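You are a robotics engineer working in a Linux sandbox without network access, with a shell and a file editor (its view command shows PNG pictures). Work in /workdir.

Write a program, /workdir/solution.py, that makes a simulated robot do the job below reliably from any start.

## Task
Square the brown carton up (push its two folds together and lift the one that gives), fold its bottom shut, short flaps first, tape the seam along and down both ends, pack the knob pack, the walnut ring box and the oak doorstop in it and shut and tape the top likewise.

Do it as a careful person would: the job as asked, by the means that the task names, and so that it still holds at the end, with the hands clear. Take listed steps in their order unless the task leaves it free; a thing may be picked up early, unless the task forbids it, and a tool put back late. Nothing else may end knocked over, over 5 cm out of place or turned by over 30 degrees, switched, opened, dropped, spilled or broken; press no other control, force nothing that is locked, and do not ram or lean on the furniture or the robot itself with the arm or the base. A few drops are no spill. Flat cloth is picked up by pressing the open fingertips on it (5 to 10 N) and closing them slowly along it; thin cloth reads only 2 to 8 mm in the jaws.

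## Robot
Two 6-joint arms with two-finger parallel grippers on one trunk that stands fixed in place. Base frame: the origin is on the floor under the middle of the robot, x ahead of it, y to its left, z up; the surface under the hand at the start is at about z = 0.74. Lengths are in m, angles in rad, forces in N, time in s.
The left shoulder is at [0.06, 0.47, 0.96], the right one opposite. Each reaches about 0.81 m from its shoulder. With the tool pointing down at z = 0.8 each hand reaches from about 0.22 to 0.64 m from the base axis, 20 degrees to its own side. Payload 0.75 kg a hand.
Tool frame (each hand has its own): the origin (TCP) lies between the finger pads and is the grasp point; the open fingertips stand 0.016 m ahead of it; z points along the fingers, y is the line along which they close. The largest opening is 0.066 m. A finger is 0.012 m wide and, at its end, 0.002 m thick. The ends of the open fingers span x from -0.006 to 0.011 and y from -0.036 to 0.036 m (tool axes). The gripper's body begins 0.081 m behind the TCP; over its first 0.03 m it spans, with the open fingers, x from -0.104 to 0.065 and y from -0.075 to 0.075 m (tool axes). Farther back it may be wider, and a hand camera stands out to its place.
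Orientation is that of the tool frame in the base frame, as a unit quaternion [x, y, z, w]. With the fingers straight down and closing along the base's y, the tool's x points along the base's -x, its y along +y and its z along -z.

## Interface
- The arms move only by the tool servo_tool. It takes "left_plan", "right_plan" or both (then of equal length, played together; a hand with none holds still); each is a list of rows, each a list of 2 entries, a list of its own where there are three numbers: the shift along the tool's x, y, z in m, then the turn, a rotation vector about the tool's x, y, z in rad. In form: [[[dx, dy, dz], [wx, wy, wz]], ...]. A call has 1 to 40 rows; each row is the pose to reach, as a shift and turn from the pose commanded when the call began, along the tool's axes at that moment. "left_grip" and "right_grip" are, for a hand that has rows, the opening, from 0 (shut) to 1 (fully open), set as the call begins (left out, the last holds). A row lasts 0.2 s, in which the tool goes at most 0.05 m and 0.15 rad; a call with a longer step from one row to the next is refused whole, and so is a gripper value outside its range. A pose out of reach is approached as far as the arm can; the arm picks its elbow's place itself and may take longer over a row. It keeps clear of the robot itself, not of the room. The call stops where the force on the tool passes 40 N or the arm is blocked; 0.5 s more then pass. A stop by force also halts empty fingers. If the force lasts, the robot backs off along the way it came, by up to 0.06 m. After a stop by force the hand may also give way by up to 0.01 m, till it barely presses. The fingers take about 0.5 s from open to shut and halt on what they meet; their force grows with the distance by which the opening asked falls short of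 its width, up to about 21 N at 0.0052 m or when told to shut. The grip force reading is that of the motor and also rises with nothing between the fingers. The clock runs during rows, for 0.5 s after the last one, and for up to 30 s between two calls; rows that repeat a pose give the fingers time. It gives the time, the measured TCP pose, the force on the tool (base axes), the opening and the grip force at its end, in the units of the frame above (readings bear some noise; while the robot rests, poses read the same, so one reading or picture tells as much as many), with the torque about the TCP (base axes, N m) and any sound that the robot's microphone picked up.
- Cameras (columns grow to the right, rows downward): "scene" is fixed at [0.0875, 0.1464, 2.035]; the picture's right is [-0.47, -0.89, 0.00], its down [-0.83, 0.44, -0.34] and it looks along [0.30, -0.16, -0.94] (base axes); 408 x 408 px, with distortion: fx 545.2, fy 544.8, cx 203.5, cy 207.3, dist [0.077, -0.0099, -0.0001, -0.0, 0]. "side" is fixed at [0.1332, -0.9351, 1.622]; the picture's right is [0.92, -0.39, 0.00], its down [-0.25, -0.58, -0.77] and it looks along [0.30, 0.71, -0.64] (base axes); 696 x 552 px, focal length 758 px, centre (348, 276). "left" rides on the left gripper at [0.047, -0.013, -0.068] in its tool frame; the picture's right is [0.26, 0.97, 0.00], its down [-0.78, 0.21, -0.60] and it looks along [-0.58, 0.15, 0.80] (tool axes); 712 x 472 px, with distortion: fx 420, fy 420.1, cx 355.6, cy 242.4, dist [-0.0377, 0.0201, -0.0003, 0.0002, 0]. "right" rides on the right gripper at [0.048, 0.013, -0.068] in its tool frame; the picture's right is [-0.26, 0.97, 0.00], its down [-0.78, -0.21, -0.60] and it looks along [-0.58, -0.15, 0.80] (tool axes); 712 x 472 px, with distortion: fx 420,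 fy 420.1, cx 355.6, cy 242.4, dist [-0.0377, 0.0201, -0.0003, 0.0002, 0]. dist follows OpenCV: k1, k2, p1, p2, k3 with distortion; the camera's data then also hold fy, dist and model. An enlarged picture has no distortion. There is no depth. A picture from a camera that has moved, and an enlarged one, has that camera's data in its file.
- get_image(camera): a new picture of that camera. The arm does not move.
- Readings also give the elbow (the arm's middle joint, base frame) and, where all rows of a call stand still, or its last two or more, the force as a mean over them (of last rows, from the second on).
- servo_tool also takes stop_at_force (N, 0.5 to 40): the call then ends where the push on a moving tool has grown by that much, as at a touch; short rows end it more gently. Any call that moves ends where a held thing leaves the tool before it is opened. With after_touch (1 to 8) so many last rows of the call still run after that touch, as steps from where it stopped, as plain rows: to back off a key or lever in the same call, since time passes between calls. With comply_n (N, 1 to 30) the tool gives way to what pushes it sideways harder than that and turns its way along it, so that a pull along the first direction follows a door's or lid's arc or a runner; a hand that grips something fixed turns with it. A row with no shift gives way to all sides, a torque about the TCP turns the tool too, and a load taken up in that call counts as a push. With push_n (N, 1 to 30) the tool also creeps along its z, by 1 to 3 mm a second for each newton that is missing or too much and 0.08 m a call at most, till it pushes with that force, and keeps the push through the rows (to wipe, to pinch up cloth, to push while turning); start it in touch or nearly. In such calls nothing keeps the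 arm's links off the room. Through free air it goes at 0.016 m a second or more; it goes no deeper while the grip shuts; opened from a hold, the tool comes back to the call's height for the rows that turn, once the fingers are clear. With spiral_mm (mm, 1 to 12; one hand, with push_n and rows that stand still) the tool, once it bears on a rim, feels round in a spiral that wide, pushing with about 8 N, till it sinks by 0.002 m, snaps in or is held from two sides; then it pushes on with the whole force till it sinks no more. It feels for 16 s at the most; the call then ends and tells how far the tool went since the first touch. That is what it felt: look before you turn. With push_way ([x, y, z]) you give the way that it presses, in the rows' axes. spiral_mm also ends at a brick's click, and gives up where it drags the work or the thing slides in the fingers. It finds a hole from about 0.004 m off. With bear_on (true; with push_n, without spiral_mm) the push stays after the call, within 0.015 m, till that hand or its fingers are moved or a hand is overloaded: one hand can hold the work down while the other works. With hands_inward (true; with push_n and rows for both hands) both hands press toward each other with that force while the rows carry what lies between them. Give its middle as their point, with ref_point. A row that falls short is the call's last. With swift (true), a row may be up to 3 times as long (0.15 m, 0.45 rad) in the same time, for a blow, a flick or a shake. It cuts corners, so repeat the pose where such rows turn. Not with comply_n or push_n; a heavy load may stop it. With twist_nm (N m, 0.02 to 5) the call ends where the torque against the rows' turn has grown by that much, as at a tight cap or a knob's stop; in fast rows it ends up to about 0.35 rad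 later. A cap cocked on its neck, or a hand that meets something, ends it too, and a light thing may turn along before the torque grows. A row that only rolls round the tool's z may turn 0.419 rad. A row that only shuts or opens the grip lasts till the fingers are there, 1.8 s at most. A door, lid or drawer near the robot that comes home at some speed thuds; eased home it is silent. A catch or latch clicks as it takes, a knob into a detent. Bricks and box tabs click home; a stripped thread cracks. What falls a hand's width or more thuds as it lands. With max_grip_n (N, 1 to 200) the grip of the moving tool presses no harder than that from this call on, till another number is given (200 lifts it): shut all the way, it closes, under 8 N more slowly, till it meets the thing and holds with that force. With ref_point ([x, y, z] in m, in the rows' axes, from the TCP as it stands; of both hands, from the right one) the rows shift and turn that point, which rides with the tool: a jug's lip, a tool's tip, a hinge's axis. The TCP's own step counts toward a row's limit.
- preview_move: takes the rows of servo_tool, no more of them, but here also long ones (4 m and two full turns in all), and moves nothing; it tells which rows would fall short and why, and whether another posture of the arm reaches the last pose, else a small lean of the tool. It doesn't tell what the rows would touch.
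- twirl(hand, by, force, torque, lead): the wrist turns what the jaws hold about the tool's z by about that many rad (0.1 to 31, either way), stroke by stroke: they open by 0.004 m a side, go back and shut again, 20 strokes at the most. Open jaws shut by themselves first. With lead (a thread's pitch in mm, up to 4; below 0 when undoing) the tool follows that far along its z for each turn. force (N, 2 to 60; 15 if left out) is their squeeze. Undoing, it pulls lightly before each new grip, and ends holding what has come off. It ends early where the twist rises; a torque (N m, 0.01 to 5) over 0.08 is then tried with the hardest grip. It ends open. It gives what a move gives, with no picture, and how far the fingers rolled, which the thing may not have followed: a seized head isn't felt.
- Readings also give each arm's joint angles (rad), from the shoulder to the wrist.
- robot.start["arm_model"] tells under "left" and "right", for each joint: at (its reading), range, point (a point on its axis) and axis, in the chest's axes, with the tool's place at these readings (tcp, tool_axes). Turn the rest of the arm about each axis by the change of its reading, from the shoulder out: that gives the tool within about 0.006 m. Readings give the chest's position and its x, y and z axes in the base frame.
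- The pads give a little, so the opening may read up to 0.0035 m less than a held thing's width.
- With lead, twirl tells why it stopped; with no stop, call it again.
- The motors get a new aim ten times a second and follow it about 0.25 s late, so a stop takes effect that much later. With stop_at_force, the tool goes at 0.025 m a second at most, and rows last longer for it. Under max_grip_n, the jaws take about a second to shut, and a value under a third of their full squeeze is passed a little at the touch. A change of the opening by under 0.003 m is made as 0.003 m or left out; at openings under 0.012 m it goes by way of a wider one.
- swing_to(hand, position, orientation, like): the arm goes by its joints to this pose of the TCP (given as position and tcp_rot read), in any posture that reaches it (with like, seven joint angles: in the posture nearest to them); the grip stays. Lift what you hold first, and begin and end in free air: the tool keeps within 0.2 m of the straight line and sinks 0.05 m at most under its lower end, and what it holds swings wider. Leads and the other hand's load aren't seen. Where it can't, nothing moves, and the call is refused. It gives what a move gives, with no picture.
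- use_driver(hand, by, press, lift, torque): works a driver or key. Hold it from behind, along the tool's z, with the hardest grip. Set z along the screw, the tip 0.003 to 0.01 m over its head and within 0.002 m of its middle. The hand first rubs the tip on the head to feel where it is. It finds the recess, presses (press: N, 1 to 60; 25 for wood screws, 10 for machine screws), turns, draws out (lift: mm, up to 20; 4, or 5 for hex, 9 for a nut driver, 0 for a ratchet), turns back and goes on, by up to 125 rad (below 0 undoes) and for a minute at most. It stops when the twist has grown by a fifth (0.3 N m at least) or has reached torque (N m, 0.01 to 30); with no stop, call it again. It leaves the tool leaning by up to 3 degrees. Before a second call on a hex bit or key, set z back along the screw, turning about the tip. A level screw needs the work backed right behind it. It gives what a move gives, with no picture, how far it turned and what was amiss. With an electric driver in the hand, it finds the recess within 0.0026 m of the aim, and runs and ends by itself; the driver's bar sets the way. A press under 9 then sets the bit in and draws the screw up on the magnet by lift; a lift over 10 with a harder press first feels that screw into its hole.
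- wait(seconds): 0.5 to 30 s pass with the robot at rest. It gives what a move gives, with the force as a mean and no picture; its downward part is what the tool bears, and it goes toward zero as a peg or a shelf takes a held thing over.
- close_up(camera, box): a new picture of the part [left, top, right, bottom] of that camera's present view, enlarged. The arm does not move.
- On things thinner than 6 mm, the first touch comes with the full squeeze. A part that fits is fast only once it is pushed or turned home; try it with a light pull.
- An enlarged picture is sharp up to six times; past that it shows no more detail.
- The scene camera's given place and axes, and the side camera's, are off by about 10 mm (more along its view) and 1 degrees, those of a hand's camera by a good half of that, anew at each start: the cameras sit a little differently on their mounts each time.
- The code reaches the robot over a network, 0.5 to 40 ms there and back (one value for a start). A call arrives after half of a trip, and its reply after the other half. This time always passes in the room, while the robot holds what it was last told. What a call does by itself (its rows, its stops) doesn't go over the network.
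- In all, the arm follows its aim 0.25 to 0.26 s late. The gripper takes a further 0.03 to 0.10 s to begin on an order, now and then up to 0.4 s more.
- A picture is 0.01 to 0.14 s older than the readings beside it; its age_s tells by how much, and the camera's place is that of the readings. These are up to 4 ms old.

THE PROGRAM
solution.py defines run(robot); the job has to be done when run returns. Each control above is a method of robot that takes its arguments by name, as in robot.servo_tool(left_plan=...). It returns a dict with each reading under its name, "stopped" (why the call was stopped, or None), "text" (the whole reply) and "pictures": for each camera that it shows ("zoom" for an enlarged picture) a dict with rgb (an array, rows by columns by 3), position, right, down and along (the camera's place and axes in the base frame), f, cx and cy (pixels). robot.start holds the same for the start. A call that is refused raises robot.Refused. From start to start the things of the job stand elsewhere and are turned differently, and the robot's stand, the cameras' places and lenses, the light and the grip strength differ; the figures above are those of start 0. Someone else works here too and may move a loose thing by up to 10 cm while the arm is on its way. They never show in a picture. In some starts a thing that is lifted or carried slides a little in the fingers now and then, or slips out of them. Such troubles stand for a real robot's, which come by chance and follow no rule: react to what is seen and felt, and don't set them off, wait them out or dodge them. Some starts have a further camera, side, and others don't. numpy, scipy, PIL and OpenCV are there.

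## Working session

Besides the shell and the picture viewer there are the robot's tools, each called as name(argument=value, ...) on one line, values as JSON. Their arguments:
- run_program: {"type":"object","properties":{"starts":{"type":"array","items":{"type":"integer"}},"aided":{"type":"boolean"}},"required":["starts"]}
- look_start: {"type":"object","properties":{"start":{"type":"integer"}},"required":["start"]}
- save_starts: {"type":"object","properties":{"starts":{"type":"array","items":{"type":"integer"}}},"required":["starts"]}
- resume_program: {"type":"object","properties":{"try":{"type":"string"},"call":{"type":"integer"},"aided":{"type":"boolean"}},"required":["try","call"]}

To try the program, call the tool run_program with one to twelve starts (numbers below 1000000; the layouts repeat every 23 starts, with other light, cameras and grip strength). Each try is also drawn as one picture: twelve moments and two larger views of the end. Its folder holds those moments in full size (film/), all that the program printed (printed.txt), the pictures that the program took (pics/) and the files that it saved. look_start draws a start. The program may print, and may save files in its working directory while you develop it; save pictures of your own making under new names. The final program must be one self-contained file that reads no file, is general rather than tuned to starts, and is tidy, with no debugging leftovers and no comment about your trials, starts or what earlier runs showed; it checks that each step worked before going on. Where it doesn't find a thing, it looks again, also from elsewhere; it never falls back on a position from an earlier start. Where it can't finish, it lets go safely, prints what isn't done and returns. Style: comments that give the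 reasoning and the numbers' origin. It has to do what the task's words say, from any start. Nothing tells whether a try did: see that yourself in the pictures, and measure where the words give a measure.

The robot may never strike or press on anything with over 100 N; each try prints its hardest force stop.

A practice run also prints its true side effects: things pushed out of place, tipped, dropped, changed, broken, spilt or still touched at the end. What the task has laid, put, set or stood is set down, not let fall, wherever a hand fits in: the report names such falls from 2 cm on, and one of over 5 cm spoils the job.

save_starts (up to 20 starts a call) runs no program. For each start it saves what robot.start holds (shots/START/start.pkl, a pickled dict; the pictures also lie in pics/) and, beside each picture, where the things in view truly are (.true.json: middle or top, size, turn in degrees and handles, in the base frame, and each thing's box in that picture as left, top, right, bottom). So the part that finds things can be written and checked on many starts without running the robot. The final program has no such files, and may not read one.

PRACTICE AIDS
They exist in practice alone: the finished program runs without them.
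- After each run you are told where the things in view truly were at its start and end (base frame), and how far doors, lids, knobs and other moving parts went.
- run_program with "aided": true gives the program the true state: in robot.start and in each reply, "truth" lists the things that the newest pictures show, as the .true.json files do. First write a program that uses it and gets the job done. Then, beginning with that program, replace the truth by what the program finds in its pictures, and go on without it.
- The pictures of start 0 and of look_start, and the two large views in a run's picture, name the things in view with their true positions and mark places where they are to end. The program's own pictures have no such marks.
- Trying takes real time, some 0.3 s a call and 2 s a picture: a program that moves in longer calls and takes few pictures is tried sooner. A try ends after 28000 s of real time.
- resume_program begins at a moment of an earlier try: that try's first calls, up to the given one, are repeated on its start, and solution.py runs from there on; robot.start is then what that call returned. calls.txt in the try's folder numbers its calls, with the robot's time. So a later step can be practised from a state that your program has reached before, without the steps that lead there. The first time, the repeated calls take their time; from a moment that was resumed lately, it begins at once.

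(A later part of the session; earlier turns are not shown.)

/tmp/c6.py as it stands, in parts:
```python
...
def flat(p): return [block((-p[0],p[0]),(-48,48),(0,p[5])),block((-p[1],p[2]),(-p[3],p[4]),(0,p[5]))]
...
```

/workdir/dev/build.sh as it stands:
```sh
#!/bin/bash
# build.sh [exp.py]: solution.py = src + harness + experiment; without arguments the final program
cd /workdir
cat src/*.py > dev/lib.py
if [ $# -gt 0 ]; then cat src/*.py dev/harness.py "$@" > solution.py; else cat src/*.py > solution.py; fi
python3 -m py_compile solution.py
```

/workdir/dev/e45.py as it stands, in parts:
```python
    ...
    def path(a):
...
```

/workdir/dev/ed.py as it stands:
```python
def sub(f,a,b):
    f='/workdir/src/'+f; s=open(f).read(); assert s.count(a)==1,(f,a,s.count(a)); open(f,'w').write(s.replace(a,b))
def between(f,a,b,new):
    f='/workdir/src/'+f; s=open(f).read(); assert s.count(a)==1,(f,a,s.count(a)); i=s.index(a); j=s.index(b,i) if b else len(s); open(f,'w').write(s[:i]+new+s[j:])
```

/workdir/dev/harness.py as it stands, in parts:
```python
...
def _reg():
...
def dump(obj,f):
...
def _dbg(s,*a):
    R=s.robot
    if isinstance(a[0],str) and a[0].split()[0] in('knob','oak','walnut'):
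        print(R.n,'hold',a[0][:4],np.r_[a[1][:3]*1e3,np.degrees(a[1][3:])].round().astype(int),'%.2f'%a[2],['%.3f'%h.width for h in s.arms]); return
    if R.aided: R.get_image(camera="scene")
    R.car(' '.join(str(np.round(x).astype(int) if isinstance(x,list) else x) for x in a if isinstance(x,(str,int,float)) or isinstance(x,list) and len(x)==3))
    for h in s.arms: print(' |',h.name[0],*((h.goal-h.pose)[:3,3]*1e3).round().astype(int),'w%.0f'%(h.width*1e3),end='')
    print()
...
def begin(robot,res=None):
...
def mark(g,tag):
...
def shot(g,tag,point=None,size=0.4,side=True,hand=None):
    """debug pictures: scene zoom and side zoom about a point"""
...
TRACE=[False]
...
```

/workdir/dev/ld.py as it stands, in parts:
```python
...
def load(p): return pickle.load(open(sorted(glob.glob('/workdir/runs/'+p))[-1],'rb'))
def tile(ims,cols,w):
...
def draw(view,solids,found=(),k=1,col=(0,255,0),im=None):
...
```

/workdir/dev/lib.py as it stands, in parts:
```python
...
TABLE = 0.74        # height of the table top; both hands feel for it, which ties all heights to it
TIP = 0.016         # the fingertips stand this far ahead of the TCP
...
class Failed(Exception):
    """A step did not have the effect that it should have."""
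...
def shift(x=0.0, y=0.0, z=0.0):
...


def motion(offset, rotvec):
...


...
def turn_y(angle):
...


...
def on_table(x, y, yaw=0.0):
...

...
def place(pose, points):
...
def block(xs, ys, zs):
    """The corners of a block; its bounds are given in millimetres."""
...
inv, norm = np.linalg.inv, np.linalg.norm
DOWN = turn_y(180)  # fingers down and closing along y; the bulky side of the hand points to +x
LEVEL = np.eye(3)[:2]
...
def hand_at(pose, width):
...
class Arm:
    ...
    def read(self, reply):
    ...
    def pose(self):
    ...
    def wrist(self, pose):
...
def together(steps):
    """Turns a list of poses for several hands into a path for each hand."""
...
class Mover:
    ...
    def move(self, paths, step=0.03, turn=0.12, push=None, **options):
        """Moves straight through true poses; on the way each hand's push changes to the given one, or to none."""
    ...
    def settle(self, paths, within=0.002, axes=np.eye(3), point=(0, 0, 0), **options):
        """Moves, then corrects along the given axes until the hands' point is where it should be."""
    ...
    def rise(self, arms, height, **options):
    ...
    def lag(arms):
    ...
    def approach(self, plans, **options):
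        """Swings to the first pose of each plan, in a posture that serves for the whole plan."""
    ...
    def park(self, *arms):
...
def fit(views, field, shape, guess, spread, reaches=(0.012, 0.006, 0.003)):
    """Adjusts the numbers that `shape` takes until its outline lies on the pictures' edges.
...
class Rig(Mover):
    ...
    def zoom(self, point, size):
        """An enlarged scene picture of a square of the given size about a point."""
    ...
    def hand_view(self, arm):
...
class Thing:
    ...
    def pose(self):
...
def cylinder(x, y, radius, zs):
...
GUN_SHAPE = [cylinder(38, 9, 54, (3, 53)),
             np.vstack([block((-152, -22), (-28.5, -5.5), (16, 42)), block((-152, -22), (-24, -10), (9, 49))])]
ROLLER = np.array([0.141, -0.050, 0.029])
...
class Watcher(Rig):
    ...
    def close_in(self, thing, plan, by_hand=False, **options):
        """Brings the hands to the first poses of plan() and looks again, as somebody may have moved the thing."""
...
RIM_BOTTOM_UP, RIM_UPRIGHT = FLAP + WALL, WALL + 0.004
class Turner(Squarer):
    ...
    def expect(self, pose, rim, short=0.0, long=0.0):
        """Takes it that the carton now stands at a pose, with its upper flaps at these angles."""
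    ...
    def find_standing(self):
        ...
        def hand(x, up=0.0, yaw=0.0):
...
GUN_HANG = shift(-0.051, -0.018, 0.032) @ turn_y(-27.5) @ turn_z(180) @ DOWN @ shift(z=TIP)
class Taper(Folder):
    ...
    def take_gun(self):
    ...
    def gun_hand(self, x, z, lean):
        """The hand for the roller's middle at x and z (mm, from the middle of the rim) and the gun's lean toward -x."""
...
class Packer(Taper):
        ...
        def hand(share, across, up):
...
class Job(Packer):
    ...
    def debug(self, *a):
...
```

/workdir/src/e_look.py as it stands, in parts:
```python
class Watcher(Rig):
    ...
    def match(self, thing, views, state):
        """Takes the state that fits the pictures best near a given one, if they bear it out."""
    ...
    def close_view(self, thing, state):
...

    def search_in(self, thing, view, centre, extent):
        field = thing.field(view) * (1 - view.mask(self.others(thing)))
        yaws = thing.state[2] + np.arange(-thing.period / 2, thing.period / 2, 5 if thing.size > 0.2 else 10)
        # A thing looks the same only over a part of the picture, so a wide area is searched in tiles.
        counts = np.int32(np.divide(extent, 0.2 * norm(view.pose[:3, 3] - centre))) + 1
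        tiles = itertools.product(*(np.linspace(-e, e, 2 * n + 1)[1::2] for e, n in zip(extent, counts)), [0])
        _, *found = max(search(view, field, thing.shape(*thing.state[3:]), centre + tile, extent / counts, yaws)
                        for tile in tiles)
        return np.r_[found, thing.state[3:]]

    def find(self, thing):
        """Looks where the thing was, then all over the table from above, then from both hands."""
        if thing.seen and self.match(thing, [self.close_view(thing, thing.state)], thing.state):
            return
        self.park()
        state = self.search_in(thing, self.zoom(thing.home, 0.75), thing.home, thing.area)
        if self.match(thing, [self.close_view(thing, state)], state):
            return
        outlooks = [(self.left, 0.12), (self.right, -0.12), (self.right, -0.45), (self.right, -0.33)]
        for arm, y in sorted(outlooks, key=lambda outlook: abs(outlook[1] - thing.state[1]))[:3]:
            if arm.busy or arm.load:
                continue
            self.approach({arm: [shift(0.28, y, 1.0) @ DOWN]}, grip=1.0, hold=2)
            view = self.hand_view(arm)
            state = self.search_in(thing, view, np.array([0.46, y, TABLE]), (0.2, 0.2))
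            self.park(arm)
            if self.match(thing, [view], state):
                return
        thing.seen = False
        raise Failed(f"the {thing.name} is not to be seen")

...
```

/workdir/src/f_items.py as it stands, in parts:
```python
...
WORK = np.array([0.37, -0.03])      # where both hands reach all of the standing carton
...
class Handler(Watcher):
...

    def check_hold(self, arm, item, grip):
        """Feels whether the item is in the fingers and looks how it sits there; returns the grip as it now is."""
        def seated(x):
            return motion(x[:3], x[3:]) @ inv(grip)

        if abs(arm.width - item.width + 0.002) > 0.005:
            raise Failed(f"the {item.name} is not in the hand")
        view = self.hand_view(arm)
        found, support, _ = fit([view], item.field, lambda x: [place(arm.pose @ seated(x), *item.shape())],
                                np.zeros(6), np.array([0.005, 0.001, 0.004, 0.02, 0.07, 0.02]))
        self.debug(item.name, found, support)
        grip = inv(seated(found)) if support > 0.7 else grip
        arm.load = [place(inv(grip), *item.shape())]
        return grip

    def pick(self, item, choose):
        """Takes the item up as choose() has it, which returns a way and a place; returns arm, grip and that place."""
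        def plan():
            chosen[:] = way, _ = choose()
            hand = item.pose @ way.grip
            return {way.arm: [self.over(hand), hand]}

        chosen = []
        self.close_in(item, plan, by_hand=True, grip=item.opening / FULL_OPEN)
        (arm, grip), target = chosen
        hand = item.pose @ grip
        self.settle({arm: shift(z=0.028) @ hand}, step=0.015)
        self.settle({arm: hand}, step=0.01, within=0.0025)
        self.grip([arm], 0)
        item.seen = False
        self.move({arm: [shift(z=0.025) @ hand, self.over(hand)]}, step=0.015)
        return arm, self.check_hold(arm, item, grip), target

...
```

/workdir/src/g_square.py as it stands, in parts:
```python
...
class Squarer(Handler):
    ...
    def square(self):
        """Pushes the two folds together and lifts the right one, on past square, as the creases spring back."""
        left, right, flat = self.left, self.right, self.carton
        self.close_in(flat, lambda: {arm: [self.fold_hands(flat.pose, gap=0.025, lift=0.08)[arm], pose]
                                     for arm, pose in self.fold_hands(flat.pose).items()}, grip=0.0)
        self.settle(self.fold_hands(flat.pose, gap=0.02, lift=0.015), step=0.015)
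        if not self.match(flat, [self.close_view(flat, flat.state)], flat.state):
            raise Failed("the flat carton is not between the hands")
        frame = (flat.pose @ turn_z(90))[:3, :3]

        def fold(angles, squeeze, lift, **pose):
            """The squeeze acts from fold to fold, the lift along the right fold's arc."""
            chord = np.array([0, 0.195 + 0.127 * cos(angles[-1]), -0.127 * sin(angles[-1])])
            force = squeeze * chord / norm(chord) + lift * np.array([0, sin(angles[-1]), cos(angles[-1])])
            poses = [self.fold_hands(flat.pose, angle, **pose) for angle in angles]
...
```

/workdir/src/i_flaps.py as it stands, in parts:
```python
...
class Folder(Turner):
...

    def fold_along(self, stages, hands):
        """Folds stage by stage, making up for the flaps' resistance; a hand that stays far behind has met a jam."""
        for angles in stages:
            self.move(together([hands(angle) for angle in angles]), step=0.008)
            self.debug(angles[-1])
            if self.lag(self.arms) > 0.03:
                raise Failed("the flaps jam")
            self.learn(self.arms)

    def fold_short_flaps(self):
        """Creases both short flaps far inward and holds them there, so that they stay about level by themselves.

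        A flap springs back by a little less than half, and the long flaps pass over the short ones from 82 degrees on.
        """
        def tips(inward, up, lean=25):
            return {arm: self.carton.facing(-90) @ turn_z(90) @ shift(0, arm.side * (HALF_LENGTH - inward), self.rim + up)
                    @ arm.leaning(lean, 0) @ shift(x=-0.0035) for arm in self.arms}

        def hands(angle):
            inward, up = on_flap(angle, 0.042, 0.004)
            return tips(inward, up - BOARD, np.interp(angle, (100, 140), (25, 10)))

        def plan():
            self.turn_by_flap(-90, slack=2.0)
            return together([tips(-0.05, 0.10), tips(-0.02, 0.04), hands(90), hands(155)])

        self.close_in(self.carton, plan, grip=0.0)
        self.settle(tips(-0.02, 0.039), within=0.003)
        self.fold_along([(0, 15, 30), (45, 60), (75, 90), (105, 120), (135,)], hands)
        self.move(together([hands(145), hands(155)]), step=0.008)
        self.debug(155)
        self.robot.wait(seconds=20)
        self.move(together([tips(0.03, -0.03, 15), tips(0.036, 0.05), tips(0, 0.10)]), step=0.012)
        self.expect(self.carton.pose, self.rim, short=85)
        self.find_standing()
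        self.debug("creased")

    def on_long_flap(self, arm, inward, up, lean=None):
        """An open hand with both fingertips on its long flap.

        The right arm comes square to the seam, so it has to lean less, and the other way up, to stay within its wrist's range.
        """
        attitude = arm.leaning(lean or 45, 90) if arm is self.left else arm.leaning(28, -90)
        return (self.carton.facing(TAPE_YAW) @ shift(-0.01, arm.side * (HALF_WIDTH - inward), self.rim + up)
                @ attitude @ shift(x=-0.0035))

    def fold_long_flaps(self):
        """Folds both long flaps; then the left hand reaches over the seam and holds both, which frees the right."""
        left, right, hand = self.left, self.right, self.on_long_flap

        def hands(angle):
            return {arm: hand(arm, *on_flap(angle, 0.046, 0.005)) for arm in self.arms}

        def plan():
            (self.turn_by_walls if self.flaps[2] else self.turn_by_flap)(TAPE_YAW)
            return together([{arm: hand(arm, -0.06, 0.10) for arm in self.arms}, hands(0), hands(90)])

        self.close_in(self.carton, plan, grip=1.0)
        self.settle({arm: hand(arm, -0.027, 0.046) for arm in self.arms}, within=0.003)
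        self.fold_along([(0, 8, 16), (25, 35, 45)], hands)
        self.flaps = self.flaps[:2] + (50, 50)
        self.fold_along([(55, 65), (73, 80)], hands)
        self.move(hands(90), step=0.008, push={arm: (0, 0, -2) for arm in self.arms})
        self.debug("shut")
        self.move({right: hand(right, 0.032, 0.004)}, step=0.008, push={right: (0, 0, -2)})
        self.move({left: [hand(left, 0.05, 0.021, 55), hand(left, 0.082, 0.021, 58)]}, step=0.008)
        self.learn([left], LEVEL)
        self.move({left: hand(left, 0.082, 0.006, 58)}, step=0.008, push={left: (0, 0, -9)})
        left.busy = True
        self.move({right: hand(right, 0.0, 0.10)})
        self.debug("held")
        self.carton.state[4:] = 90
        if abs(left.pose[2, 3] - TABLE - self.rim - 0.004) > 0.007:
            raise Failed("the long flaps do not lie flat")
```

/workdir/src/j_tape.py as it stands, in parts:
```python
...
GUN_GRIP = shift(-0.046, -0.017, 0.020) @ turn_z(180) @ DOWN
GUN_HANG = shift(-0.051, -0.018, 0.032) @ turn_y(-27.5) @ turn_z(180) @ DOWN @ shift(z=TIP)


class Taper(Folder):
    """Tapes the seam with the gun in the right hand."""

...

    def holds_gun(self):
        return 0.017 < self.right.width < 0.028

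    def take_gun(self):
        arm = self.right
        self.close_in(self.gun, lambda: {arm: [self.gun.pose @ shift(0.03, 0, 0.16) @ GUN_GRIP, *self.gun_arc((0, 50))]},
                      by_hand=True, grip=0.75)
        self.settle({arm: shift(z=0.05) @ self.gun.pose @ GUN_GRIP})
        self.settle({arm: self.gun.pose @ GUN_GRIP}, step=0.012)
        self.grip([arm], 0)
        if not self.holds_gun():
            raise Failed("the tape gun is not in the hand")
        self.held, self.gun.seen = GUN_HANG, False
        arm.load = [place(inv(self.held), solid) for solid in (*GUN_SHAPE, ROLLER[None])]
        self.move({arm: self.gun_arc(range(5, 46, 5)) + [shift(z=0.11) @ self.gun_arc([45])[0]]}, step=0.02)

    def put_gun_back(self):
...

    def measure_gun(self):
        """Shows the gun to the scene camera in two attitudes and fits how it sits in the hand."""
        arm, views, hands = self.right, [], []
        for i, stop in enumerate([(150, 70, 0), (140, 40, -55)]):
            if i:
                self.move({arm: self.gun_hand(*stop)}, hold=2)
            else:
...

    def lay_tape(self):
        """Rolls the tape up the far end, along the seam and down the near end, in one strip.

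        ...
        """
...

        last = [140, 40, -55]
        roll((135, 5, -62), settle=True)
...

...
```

View /workdir/dev/m.png

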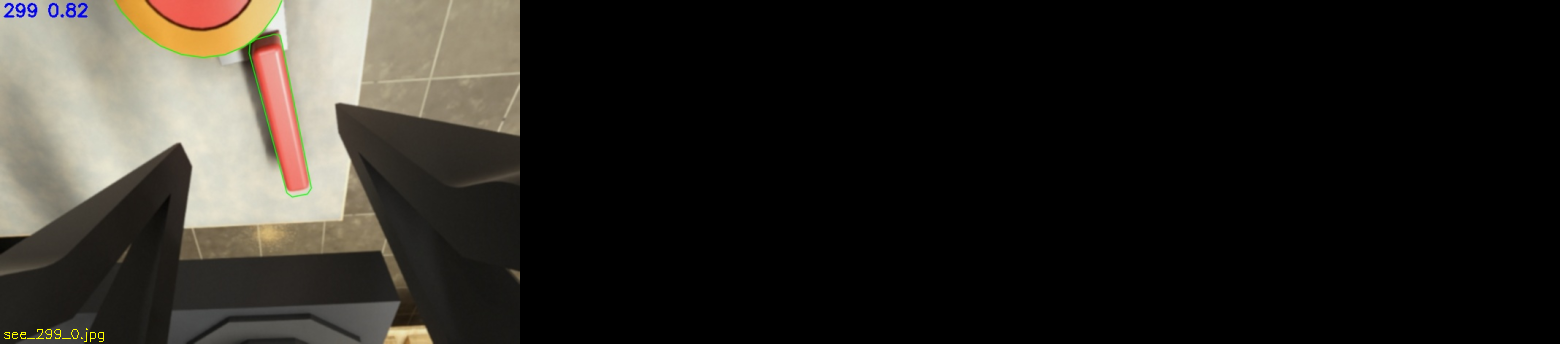

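```bash
cd /workdir; python3 dev/sees.py 081* 4 400 'shot_*' 'pics/35[35]_zoom.png'; ls runs/081*/
```

```text
4
at_275.pkl
at_295.pkl
at_304.pkl
at_309.pkl
calls.txt
film
film.png
gun.pkl
pics
printed.txt
see_256_0.jpg
see_257_0.jpg
see_258_0.jpg
see_259_0.jpg
see_261_0.jpg
see_275_0.jpg
see_276_0.jpg
see_278_0.jpg
see_299_0.jpg
shot_296_0.jpg
shot_305_0.jpg
solution.py
```

View /workdir/dev/m.png

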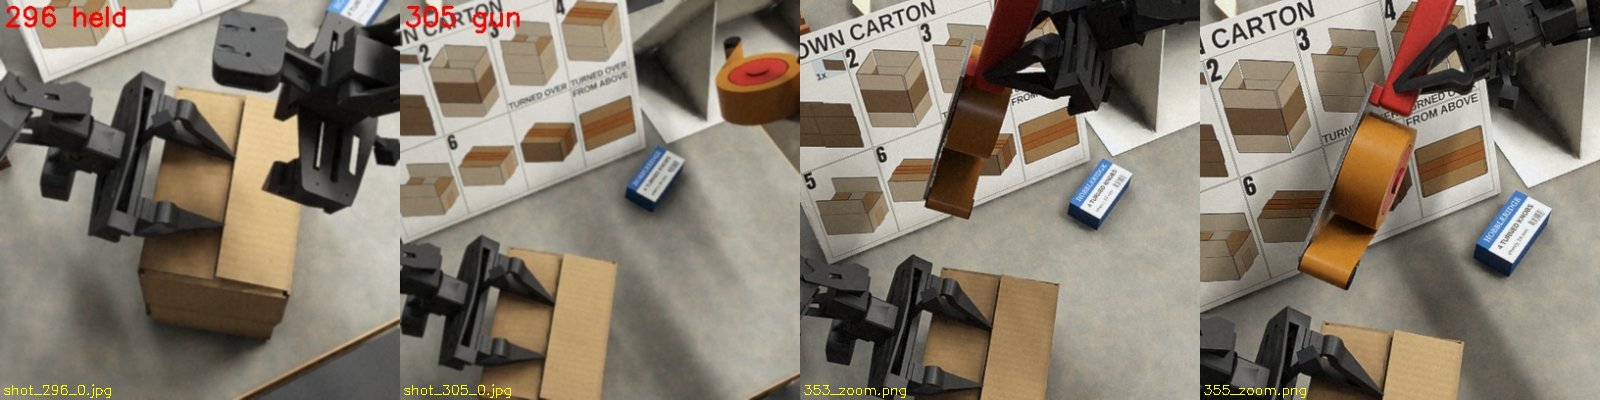

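```bash
cd /workdir; python3 - <<'E'
import sys; sys.path.insert(0,'dev')
from ed import *
between('i_flaps.py','    def fold_along','    def fold_short_flaps','''    def fold_along(self, angles, hands, force):
        """Folds in small stages with the force that the creases take, so that the light carton is not pushed aside."""
        for before, angle in itertools.pairwise(angles):
            ahead = {arm: (hands(angle + 1)[arm] - pose)[:3, 3] for arm, pose in hands(angle).items()}
            self.settle(together([hands(a) for a in np.linspace(before, angle, 4)]), within=0.004, step=0.008,
                        push={arm: force * way / norm(way) for arm, way in ahead.items()})
            self.debug(angle)
            if self.lag(self.arms) > 0.008:
                raise Failed("the flaps jam")

''')
sub('i_flaps.py','''self.fold_along([(0, 15, 30), (45, 60), (75, 90), (105, 120), (135,)], hands)
        self.move(together([hands(145), hands(155)]), step=0.008)''','''self.fold_along((0, 15, 35, 60, 85, 110, 135), hands, 3.5)
        self.move(together([hands(145), hands(155)]), step=0.008, push={arm: arm.force for arm in self.arms})''')
between('i_flaps.py','        self.fold_along([(0, 8, 16)',None,'''        self.fold_along((0, 12, 28, 45), hands, 5.5)
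        self.flaps = self.flaps[:2] + (50, 50)
        self.fold_along((45, 62, 78), hands, 5.5)
        self.move(hands(90), step=0.008, push={arm: (0, 0, -7) for arm in self.arms})
        self.carton.state[4:] = 90
        self.glance(self.carton)
        self.debug("shut")
        self.move({right: hand(right, 0.032, 0.004)}, step=0.008, push={right: (0, 0, -8), left: (0, 0, -7)})
        self.settle({left: [hand(left, 0.05, 0.021, 55), hand(left, 0.082, 0.021, 58)]}, 0.003, LEVEL, step=0.008)
        self.move({left: hand(left, 0.082, 0.006, 58)}, step=0.008, push={left: (0, 0, -12)})
        left.busy = True
        self.move({right: hand(right, 0.0, 0.10)})
        self.park(right)
        self.debug("held")
        if abs(left.pose[2, 3] - TABLE - self.rim - 0.006) > 0.007 or not self.glance(self.carton):
            raise Failed("the long flaps do not lie flat")
''')
sub('i_flaps.py',', left: (0, 0, -7)})','})')
sub('e_look.py','''    def search_in(''','''    def glance(self, thing):
        """Looks where the thing was, with the arms where they are."""
        return self.match(thing, [self.close_view(thing, thing.state)], thing.state)

    def search_in(''')
sub('e_look.py','thing.seen and self.match(thing, [self.close_view(thing, thing.state)], thing.state):','thing.seen and self.glance(thing):')
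sub('g_square.py','self.match(flat, [self.close_view(flat, flat.state)], flat.state)','self.glance(flat)')
E
cat > dev/x3.py <<'E'
@guarded
def run(robot):
    g=begin(robot,('081_start13',275)); TRACE[0]=True; g.fold_long_flaps(); TRACE[0]=False; mark(g,'long'); shot(g,'held')
    g.take_gun(); mark(g,'gun'); arm=g.right; V=[]
    def grab(): V.append((arm.pose,g.hand_view(arm),g.zoom(place(arm.pose @ inv(g.held), (0.02, 0, 0.029)), 0.4),g.robot.T['red tape gun']))
    g.approach({arm:[on_table(0.33,-0.33,0)@shift(z=0.16)@turn_y(25)@g.held]},hold=2); grab()
    g.approach({arm: [g.gun_hand(150,70,0), g.gun_hand(125, -30, -62), g.gun_hand(0, 15, 0), g.gun_hand(-122, -18, 62)]}, hold=2); grab()
    g.move({arm:g.gun_hand(140,40,-55)},hold=2); grab()
    _reg(); pickle.dump(V,open('gun.pkl','wb')); mark(g,'measured')
E
dev/build.sh dev/x3.py
```

```text
(no output)
```

resume_program(try="081_start13", call=275, aided=true)

```text
start 13: the program ran to its end; ended at 618 s after 52 calls; force stops 0; side effects: parcel back bottom is still touched; parcel front bottom is still touched; parcel gun is still touched; picture: runs/082_start13/film.png
truly, at the start (base frame, m): brown carton middle [0.39, -0.09, 0.742], turned -90.0 degrees; knob pack middle [0.55, 0.005, 0.756], turned 97.0 degrees; brown carton inside top [0.348, -0.09, 0.808], turned -90.0 degrees; walnut ring box middle [0.393, 0.183, 0.759], turned 20.0 degrees; oak doorstop middle [0.466, 0.117, 0.757], turned 88.0 degrees; brown carton front bottom flap middle [0.309, -0.09, 0.742], turned to 0.0 degrees (shut 90.0, open 0.0); brown carton left bottom flap middle [0.313, -0.06, 0.748], turned to 0.0 degrees (shut 90.0, open 0.0); brown carton back bottom flap middle [0.309,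 -0.22, 0.75], turned to 0.0 degrees (shut 90.0, open 0.0); brown carton left wall middle [0.39, -0.06, 0.748], turned to 2.0 degrees (shut 90.0, open 0.0); brown carton back wall middle [0.39, -0.22, 0.75], turned to 178.0 degrees (shut 90.0, open 0.0); brown carton left top flap middle [0.467, -0.06, 0.748], turned to 0.0 degrees (shut 90.0, open 0.0); brown carton front top flap middle [0.471, -0.09, 0.742], turned to 0.0 degrees (shut 90.0, open 0.0); brown carton back top flap middle [0.471, -0.22, 0.75], turned to 0.0 degrees (shut 90.0, open 0.0); red tape gun middle [0.434, -0.461, 0.769], turned 10.0 degrees; carton leaflet middle [0.719, -0.155, 0.873], turned -90.0 degrees
truly, at the end (base frame, m): brown carton middle [0.327, -0.094, 0.854], turned -36.0 degrees; knob pack middle [0.556, -0.341, 0.756], turned -60.0 degrees; brown carton inside top [0.366, -0.04, 0.896], turned -36.0 degrees; walnut ring box middle [0.566, 0.153, 0.759], turned 1.0 degrees; oak doorstop middle [0.538, 0.222, 0.757], turned -1.0 degrees; brown carton back bottom flap middle [0.391, -0.017, 0.903], turned to 88.6 degrees (shut 90.0, open 0.0); brown carton front bottom flap middle [0.346, -0.067, 0.902], turned to 90.4 degrees (shut 90.0, open 0.0); brown carton left bottom flap middle [0.316, -0.006, 0.898], turned to 90.1 degrees (shut 90.0, open 0.0); brown carton right bottom flap middle [0.421, -0.079, 0.898], turned to 90.2 degrees (shut 90.0, open 0.0); red tape gun middle [0.592, -0.209, 0.96], turned 148.0 degrees; brown carton back wall middle [0.411, 0.01, 0.854], turned to 92.8 degrees (shut 90.0, open 0.0); brown carton left wall middle [0.291, 0.015, 0.854], turned to 87.2 degrees (shut 90.0, open 0.0); brown carton front top flap middle [0.329, -0.091, 0.773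], turned to 5.7 degrees (shut 90.0, open 0.0); brown carton left top flap middle [0.291, 0.016, 0.776], turned to 0.0 degrees (shut 90.0, open 0.0); carton leaflet middle [0.719, -0.155, 0.873], turned -90.0 degrees; drawer back middle [0.905, -0.035, 0.808], turned 180.0 degrees
truly, parts that move: brown carton front bottom flap turns from 90 (shut) to 0 (open) degrees: 0 at the start, 0 to 90.4 on the way, 90.4 at the end; brown carton left bottom flap turns from 90 (shut) to 0 (open) degrees: 0 at the start, 0 to 90.1 on the way, 90.1 at the end; brown carton back bottom flap turns from 90 (shut) to 0 (open) degrees: 0 at the start, 0 to 90.4 on the way, 88.6 at the end; brown carton left wall turns from 90 (shut) to 0 (open) degrees: 2 at the start, 2 to 87.8 on the way, 87.2 at the end; brown carton back wall turns from 90 (shut) to 0 (open) degrees: 178 at the start, 92.2 to 178 on the way, 92.8 at the end; brown carton left top flap turns from 90 (shut) to 0 (open) degrees: 0 at the start, 0 to 0 on the way, 0 at the end; brown carton front top flap turns from 90 (shut) to 0 (open) degrees: 0 at the start, -0.2 to 9.1 on the way, 5.7 at the end; brown carton back top flap turns from 90 (shut) to 0 (open) degrees: 0 at the start, -2.6 to 2.2 on the way, 1 at the end
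276 see carton [368 -31] [-36   5  87  85   2   1] 0.82 1.00 | ([0.33, -0.086], -36.0)
277 l [434 82 989] c[2 -2 11] F[-3 2 0] r [285 -131 993] c[2 5 10] F[-2 -4 -1]
278 see carton [368 -31] [-36   4  87  85   2   1] 0.82 0.99 | ([0.33, -0.086], -36.0)
279 l [419 54 948] c[-1 -3 7] F[2 -1 2] r [305 -100 949] c[4 6 10] F[-2 -3 -2]
280 l [417 54 945] c[-2 -3 8] F[3 -2 2]
281 l [396 28 940] c[-19 -18 13] F[2 6 1] r [321 -74 948] c[8 7 14] F[-7 -9 0]
282 l [396 28 943] c[-18 -18 15] F[-2 8 0] r [326 -71 951] c[8 5 12] F[-7 -9 -1]
283 12 : 330 -87 854 -36 90 W 87.0 bb11 fb17 lb89 rb89 bt2 | l 1 0 2 w66 | r 0 -2 -1 w66
284 l [395 23 942] c[-24 -22 10] F[-1 10 2] r [332 -62 946] c[8 5 11] F[-7 -9 1]
285 l [391 17 942] c[-24 -21 10] F[2 7 2]
286 28 : 329 -87 854 -36 90 W 87.0 bb24 fb32 lb89 rb89 | l 0 0 0 w66 | r 1 -1 1 w66
287 l [385  8 936] c[-22 -18  6] F[5 6 4] r [338 -54 937] c[7 6 10] F[-6 -8 2]
288 45 : 329 -88 854 -36 90 W 87.0 bb38 fb48 lb89 rb89 | l -1 0 -1 w66 | r 1 1 3 w66
289 l [381  1 929] c[-19 -15  0] F[4 6 7] r [344 -47 925] c[6 5 9] F[-5 -9 3]
290 l [379 -1 926] c[-20 -13  0] F[4 3 7] r [344 -46 926] c[7 6 12] F[-6 -9 2]
291 r [345 -46 928] c[7 5 13] F[-6 -8 1]
292 62 : 329 -88 854 -36 90 W 87.0 bb57 fb62 lb89 rb89 | l -1 1 0 w66 | r 0 0 1 w66
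293 l [376 -5 915] c[-16 -10 -2] F[4 3 8] r [348 -42 920] c[6 5 8] F[-6 -8 4]
294 78 : 330 -88 854 -36 90 W 87.0 bb76 fb74 lb89 rb89 | l -2 1 -1 w66 | r 1 0 -2 w66
295 l [376 -6 906] c[-11 -5 -6] F[2 4 11] r [350 -38 913] c[3 0 1] F[-2 -2 7]
296 see carton [371 -35] [-35   5  90  90  86  87] 0.79 0.31 | ([0.33, -0.088], -36.0)
297 shut : 330 -88 854 -36 90 W 87.0 bb90 fb84 lb90 rb90 | l -2 0 -1 w66 | r -1 -2 -4 w66
298 r [344 -47 908] c[4 -6 3] F[3 8 5]
299 l [351 -43 919] c[-3 -6 10] F[-4 6 2]
300 l [350 -43 920] c[2 -3 10] F[-6 6 2]
301 l [351 -42 920] c[5 0 9] F[-6 4 2]
302 l [351 -42 922] c[9 1 8] F[-5 4 2]
303 l [351 -41 922] c[12 2 8] F[-6 4 3]
304 l [352 -42 905] c[8  9 -17] F[-1 2 15]
305 r [329 -76 1001] c[4 2 21] F[-1 0 -3]
306 r [284 -662 1064] c[0 0 5] F[2 -1 3]
307 held : 325 -95 854 -36 90 W 87.1 bb89 fb90 lb90 rb90 ft7 | l 2 2 -1 w65 | r 0 0 5 w66
308 see carton [363 -41] [-36   5  92  90  85  81] 0.76 0.73 | ([0.325, -0.095], -36.0)
== long 308
311 see tape g [ 431 -459] [11] 0.80 0.51 | ([0.434, -0.461], 10.0)
== gun 316
== measured 326
```

```bash
cd /workdir; python3 - <<'E'
import sys; sys.path.insert(0,'dev')
from ed import *
sub('i_flaps.py','''        self.move({right: hand(right, 0.032, 0.004)}, step=0.008, push={right: (0, 0, -8)})
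        self.settle({left: [hand(left, 0.05, 0.021, 55), hand(left, 0.082, 0.021, 58)]}, 0.003, LEVEL, step=0.008)
''','''        self.settle({left: [hand(left, 0.05, 0.021, 55), hand(left, 0.082, 0.021, 58)]}, 0.006, LEVEL, step=0.008)
''')
sub('i_flaps.py','self.close_in(self.carton, plan, grip=1.0)','self.close_in(self.carton, plan, grip={left: 1.0, right: 0.0})')
sub('i_flaps.py','"""An open hand with both fingertips on its long flap.','"""A hand with its fingertips on its long flap; the shut right one faces the gap of the open left one.')
E
cd dev; cat > p4.py <<'E'
from ld import *
V=load('082_start13/gun.pkl'); ims=[]
for hand,hv,sv,T in V:
    S=[place(hand@inv(GUN_HANG),s) for s in GUN_SHAPE+[cylinder(141,-50,12.5,(4,54))]]
    print(T['centre'],T['yaw'],T['tilt'],place(hand@inv(GUN_HANG),(0,0,0.029)))
    ims+=[cv2.resize(draw(hv,S),(712,472)),cv2.copyMakeBorder(cv2.resize(draw(sv,S),(472,472)),0,0,0,240,0)]
tile(ims,2,712)
E
python3 p4.py
```

```text
[0.341, -0.335, 0.918] -1.0 23 [ 0.339 -0.333  0.918]
[0.522, -0.156, 1.09] -133.0 85 [ 0.52  -0.157  1.089]
[0.592, -0.209, 0.96] 148.0 87 [ 0.59  -0.209  0.958]
```

View /workdir/dev/m.png

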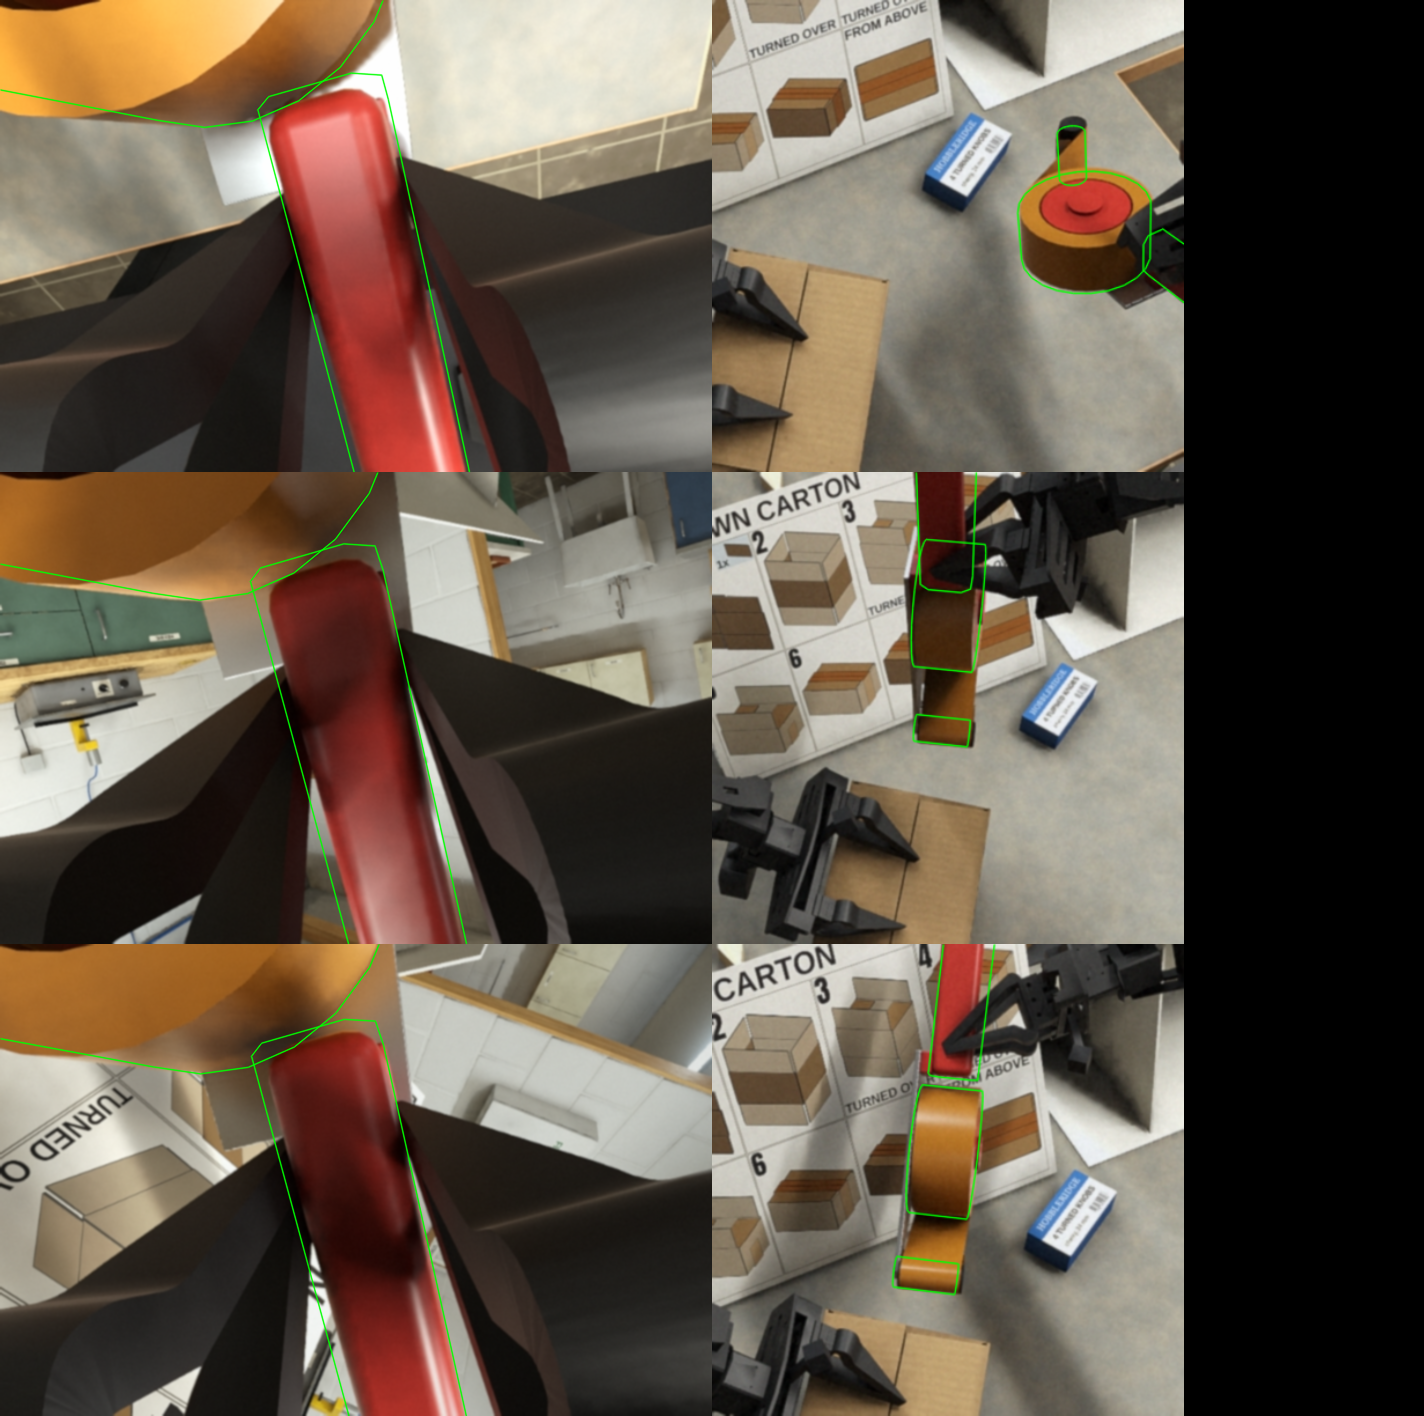

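```bash
cd /workdir/dev; cat > p4.py <<'E'
from ld import *
V=load('082_start13/gun.pkl'); ims=[]
HELD=GUN_SHAPE+[np.vstack([cylinder(141,-50,12.5,(5,53)),block((79,),(43,),(5,53))])]
rng=np.random.default_rng(0)
for hand,hv,sv,T in V:
  for name,views,reaches in (('scene',[sv],(0.012,0.006,0.003)),('scene2',[sv],(0.025,0.012,0.006,0.003)),('both',[sv,hv],(0.012,0.006,0.003))):
    out=[]
    for k in range(6):
        p=np.zeros(6) if k==0 else rng.uniform(-1,1,6)*[.008,.001,.008,.01,.1,.01]
        g0=GUN_HANG@motion(p[:3],p[3:])
        seat=lambda x: hand@motion(x[:3],x[3:])@inv(g0)
        x,sup,_=fit(views,reddish,lambda x:[place(seat(x),s) for s in HELD],np.zeros(6),np.array([0.005,0.001,0.005,0.02,0.07,0.02]),reaches)
        out.append('%s %.2f'%(((place(seat(x),ROLLER)-place(hand@inv(GUN_HANG),ROLLER))*1e3).round().astype(int),sup))
        if k==0 and name=='both': ims+=[cv2.resize(draw(sv,[place(seat(x),s) for s in HELD]),(472,472))]
    print(name,*out)
tile(ims,3,472)
E
python3 p4.py
```

```text
scene [0 0 3] 0.76 [ 1 -1  2] 0.76 [-2  1  3] 0.72 [-2  2  3] 0.75 [ 1 -1  2] 0.79 [-2  2  4] 0.80
scene2 [-1  1  3] 0.72 [ 1 -1  3] 0.75 [-3  2  5] 0.80 [0 0 3] 0.76 [-3  2  4] 0.78 [1 0 3] 0.74
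both [-1 -2  5] 0.74 [ 0 -1  5] 0.79 [ 0 -1  5] 0.75 [-1 -2  5] 0.74 [0 0 5] 0.80 [0 0 5] 0.78
scene [-4 -2  4] 0.64 [2 6 3] 0.43 [-4 -2  3] 0.63 [-4 -2  4] 0.59 [-3 -2  2] 0.59 [-5 -1  6] 0.61
scene2 [-4 -2  4] 0.62 [-5 -1  5] 0.64 [-5 -1  6] 0.63 [-4 -2  4] 0.62 [-6 -1  7] 0.64 [-3 -2  3] 0.63
both [-3 -2  2] 0.62 [-3 -2  2] 0.63 [-3 -2  2] 0.65 [-3 -2  2] 0.63 [-3 -2  2] 0.61 [-1  0  2] 0.59
scene [-2 -4  1] 0.72 [-3 -4  2] 0.74 [-2 -4  0] 0.71 [-2 -4  2] 0.72 [-2 -4  1] 0.70 [-2 -4  0] 0.70
scene2 [-2 -4  1] 0.73 [-3 -4  2] 0.71 [-2 -4  1] 0.73 [-3 -4  2] 0.73 [-2 -4  1] 0.72 [-2 -4  1] 0.73
both [-2 -4  1] 0.71 [-2 -4  1] 0.69 [-2 -4  1] 0.69 [-2 -4  1] 0.70 [-2 -4  1] 0.68 [-2 -4  1] 0.69
```

View /workdir/dev/m.png

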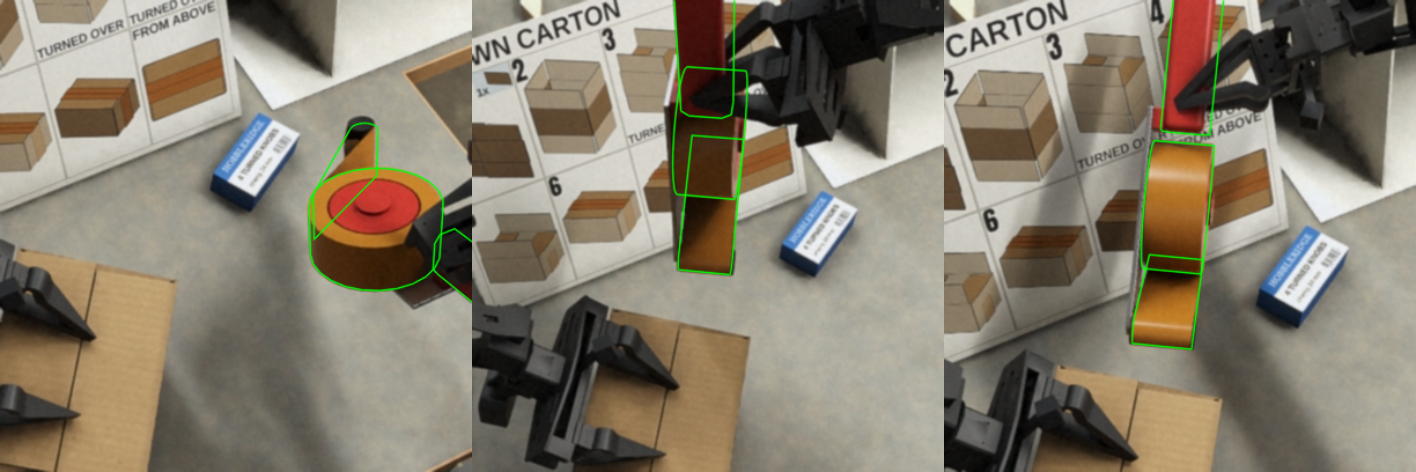

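```bash
cd /workdir; python3 - <<'E'
import sys; sys.path.insert(0,'dev')
from ed import *
between('f_items.py','    def check_hold','    def pick','''    def seat(self, arm, grip, shape, field, views):
        """Sees how a thing sits in the fingers, where it may slide and swivel. Returns the grip as it now is."""
        def solids(x):
            return [place(arm.pose @ motion(x[:3], x[3:]) @ inv(grip), solid) for solid in shape]

        found, support, _ = fit(views, field, solids, np.zeros(6), np.array([0.005, 0.001, 0.005, 0.02, 0.07, 0.02]))
        self.debug("seat", found, support)
        grip = grip @ inv(motion(found[:3], found[3:])) if support > 0.55 else grip
        arm.load = [place(inv(grip), solid) for solid in shape]
        return grip

    def check_hold(self, arm, item, grip):
        if abs(arm.width - item.width + 0.002) > 0.005:
            raise Failed(f"the {item.name} is not in the hand")
        return self.seat(arm, grip, item.shape(), item.field, [self.hand_view(arm)])

''')
between('j_tape.py','    def measure_gun','    def lay_tape','''    def bring_gun(self):
        """Brings the gun to the far end and sees how it sits in the hand."""
        arm, stops = self.right, [(150, 70, 0), (125, -30, -62), (0, 15, 0), (-122, -18, 62)]
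        self.approach({arm: [self.gun_hand(*stop) for stop in stops]})
        self.move({arm: self.gun_hand(*READY)}, hold=2)
        self.check_gun()
        views = [self.hand_view(arm), self.zoom(place(arm.pose @ inv(self.held), (0.03, 0, 0.029)), 0.4)]
        self.held = self.seat(arm, self.held, GUN_IN_HAND, reddish, views)

''')
sub('j_tape.py','''    def holds_gun(self):
        return 0.017 < self.right.width < 0.028
''','''    def check_gun(self):
        if not 0.017 < self.right.width < 0.028:     # the handle is 24 mm thick
            raise Failed("the tape gun is not in the hand")
''')
sub('j_tape.py','''        if not self.holds_gun():
            raise Failed("the tape gun is not in the hand")
''','''        self.check_gun()
''')
sub('j_tape.py','''            if not self.holds_gun():
                raise Failed("the tape gun has slipped out of the hand")
''','''            self.check_gun()
''')
sub('j_tape.py','last = [140, 40, -55]','last = list(READY)')
sub('j_tape.py','for solid in (*GUN_SHAPE, ROLLER[None])]','for solid in GUN_IN_HAND]')
sub('j_tape.py','''@ DOWN @ shift(z=TIP)
''','''@ DOWN @ shift(z=TIP)
# Seen edge on, the gun also shows its roller and the tape that runs to it.
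GUN_IN_HAND = GUN_SHAPE + [np.vstack([cylinder(141, -50, 12.5, (5, 53)), block((79,), (43,), (5, 53))])]
READY = (140, 40, -55)      # off the far end; see gun_hand
''')
s=open('dev/harness.py').read().replace("a[0].split()[0] in('knob','oak','walnut')","a[0]=='seat'"); open('dev/harness.py','w').write(s)
E
cat > dev/x3.py <<'E'
@guarded
def run(robot):
    g=begin(robot,('082_start13',316)); g.bring_gun(); g.lay_tape(); mark(g,'taped')
    g.left.busy=False; g.rise([g.left],0.08); g.put_gun_back(); mark(g,'back'); g.expect(g.carton.pose,g.rim,90,90); g.find_standing()
E
dev/build.sh dev/x3.py; cd dev; cat > p5.py <<'E'
from ld import *
g=load('082_start13/at_316.pkl')
for rim in (RIM_BOTTOM_UP,RIM_UPRIGHT):
  g.expect(on_table(*WORK,-35),rim)
  for st in [(150,70,0),READY,(135,5,-62),(125,-30,-62),(85,-30,-62),(112,24,-50),(-122,10,58),(-122,-18,64),(-75,-45,64),(-135,-40,55),(-160,-20,45)]:
    h=g.gun_hand(*st); H=place(h,np.vstack(hand_at(np.eye(4),.024))); G=place(h@inv(g.held),np.vstack(GUN_IN_HAND))
    P=np.vstack([H,G]); near=P[P[:,0]<0.21]
    print(st,'far',H[H[:,0].argmax()],G[G[:,0].argmax()],'low',P[P[:,2].argmin()],'near',near[near[:,2].argmin()] if len(near) else '','r %.3f'%norm(g.right.wrist(h)))
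E
python3 p5.py
```

```text
(150, 70, 0) far [ 0.548 -0.232  1.219] [ 0.6   -0.16   1.075] low [ 0.507 -0.096  0.96 ] near  r 0.500
(140, 40, -55) far [ 0.725 -0.317  1.097] [ 0.712 -0.245  1.077] low [ 0.6   -0.16   0.899] near  r 0.546
(135, 5, -62) far [ 0.735 -0.324  1.023] [ 0.719 -0.25   1.009] low [ 0.591 -0.153  0.849] near  r 0.543
(125, -30, -62) far [ 0.727 -0.318  0.988] [ 0.711 -0.244  0.974] low [ 0.583 -0.147  0.814] near  r 0.533
(85, -30, -62) far [ 0.694 -0.295  0.988] [ 0.678 -0.222  0.974] low [ 0.55  -0.124  0.814] near  r 0.504
(112, 24, -50) far [ 0.69  -0.293  1.108] [ 0.678 -0.221  1.084] low [ 0.569 -0.137  0.893] near  r 0.518
(-122, 10, 58) far [0.173 0.117 1.045] [0.294 0.052 0.912] low [0.283 0.06  0.9  ] near [0.209 0.054 0.963] r 0.513
(-122, -18, 64) far [0.162 0.125 1.003] [0.294 0.052 0.885] low [0.285 0.059 0.872] near [0.205 0.056 0.928] r 0.515
(-75, -45, 64) far [0.201 0.098 0.976] [0.333 0.026 0.858] low [0.323 0.032 0.845] near [0.089 0.065 0.906] r 0.479
(-135, -40, 55) far [0.168 0.12  1.001] [0.283 0.06  0.861] low [0.272 0.068 0.85 ] near [0.2   0.059 0.916] r 0.507
(-160, -20, 45) far [0.169 0.12  1.039] [0.273 0.07  0.997] low [0.253 0.081 0.87 ] near [0.2   0.06  0.943] r 0.512
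(150, 70, 0) far [ 0.548 -0.232  1.157] [ 0.6   -0.16   1.013] low [ 0.507 -0.096  0.897] near  r 0.466
(140, 40, -55) far [ 0.725 -0.317  1.035] [ 0.712 -0.245  1.015] low [ 0.6   -0.16   0.837] near  r 0.536
(135, 5, -62) far [ 0.735 -0.324  0.961] [ 0.719 -0.25   0.947] low [ 0.591 -0.153  0.787] near  r 0.540
(125, -30, -62) far [ 0.727 -0.318  0.926] [ 0.711 -0.244  0.912] low [ 0.583 -0.147  0.752] near  r 0.535
(85, -30, -62) far [ 0.694 -0.295  0.926] [ 0.678 -0.222  0.912] low [ 0.55  -0.124  0.752] near  r 0.506
(112, 24, -50) far [ 0.69  -0.293  1.046] [ 0.678 -0.221  1.022] low [ 0.569 -0.137  0.831] near  r 0.507
(-122, 10, 58) far [0.173 0.117 0.983] [0.294 0.052 0.85 ] low [0.283 0.06  0.838] near [0.209 0.054 0.901] r 0.501
(-122, -18, 64) far [0.162 0.125 0.941] [0.294 0.052 0.823] low [0.285 0.059 0.81 ] near [0.205 0.056 0.866] r 0.509
(-75, -45, 64) far [0.201 0.098 0.914] [0.333 0.026 0.796] low [0.323 0.032 0.783] near [0.089 0.065 0.844] r 0.477
(-135, -40, 55) far [0.168 0.12  0.939] [0.283 0.06  0.799] low [0.272 0.068 0.788] near [0.2   0.059 0.854] r 0.500
(-160, -20, 45) far [0.169 0.12  0.977] [0.273 0.07  0.935] low [0.253 0.081 0.807] near [0.2   0.06  0.881] r 0.498
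```

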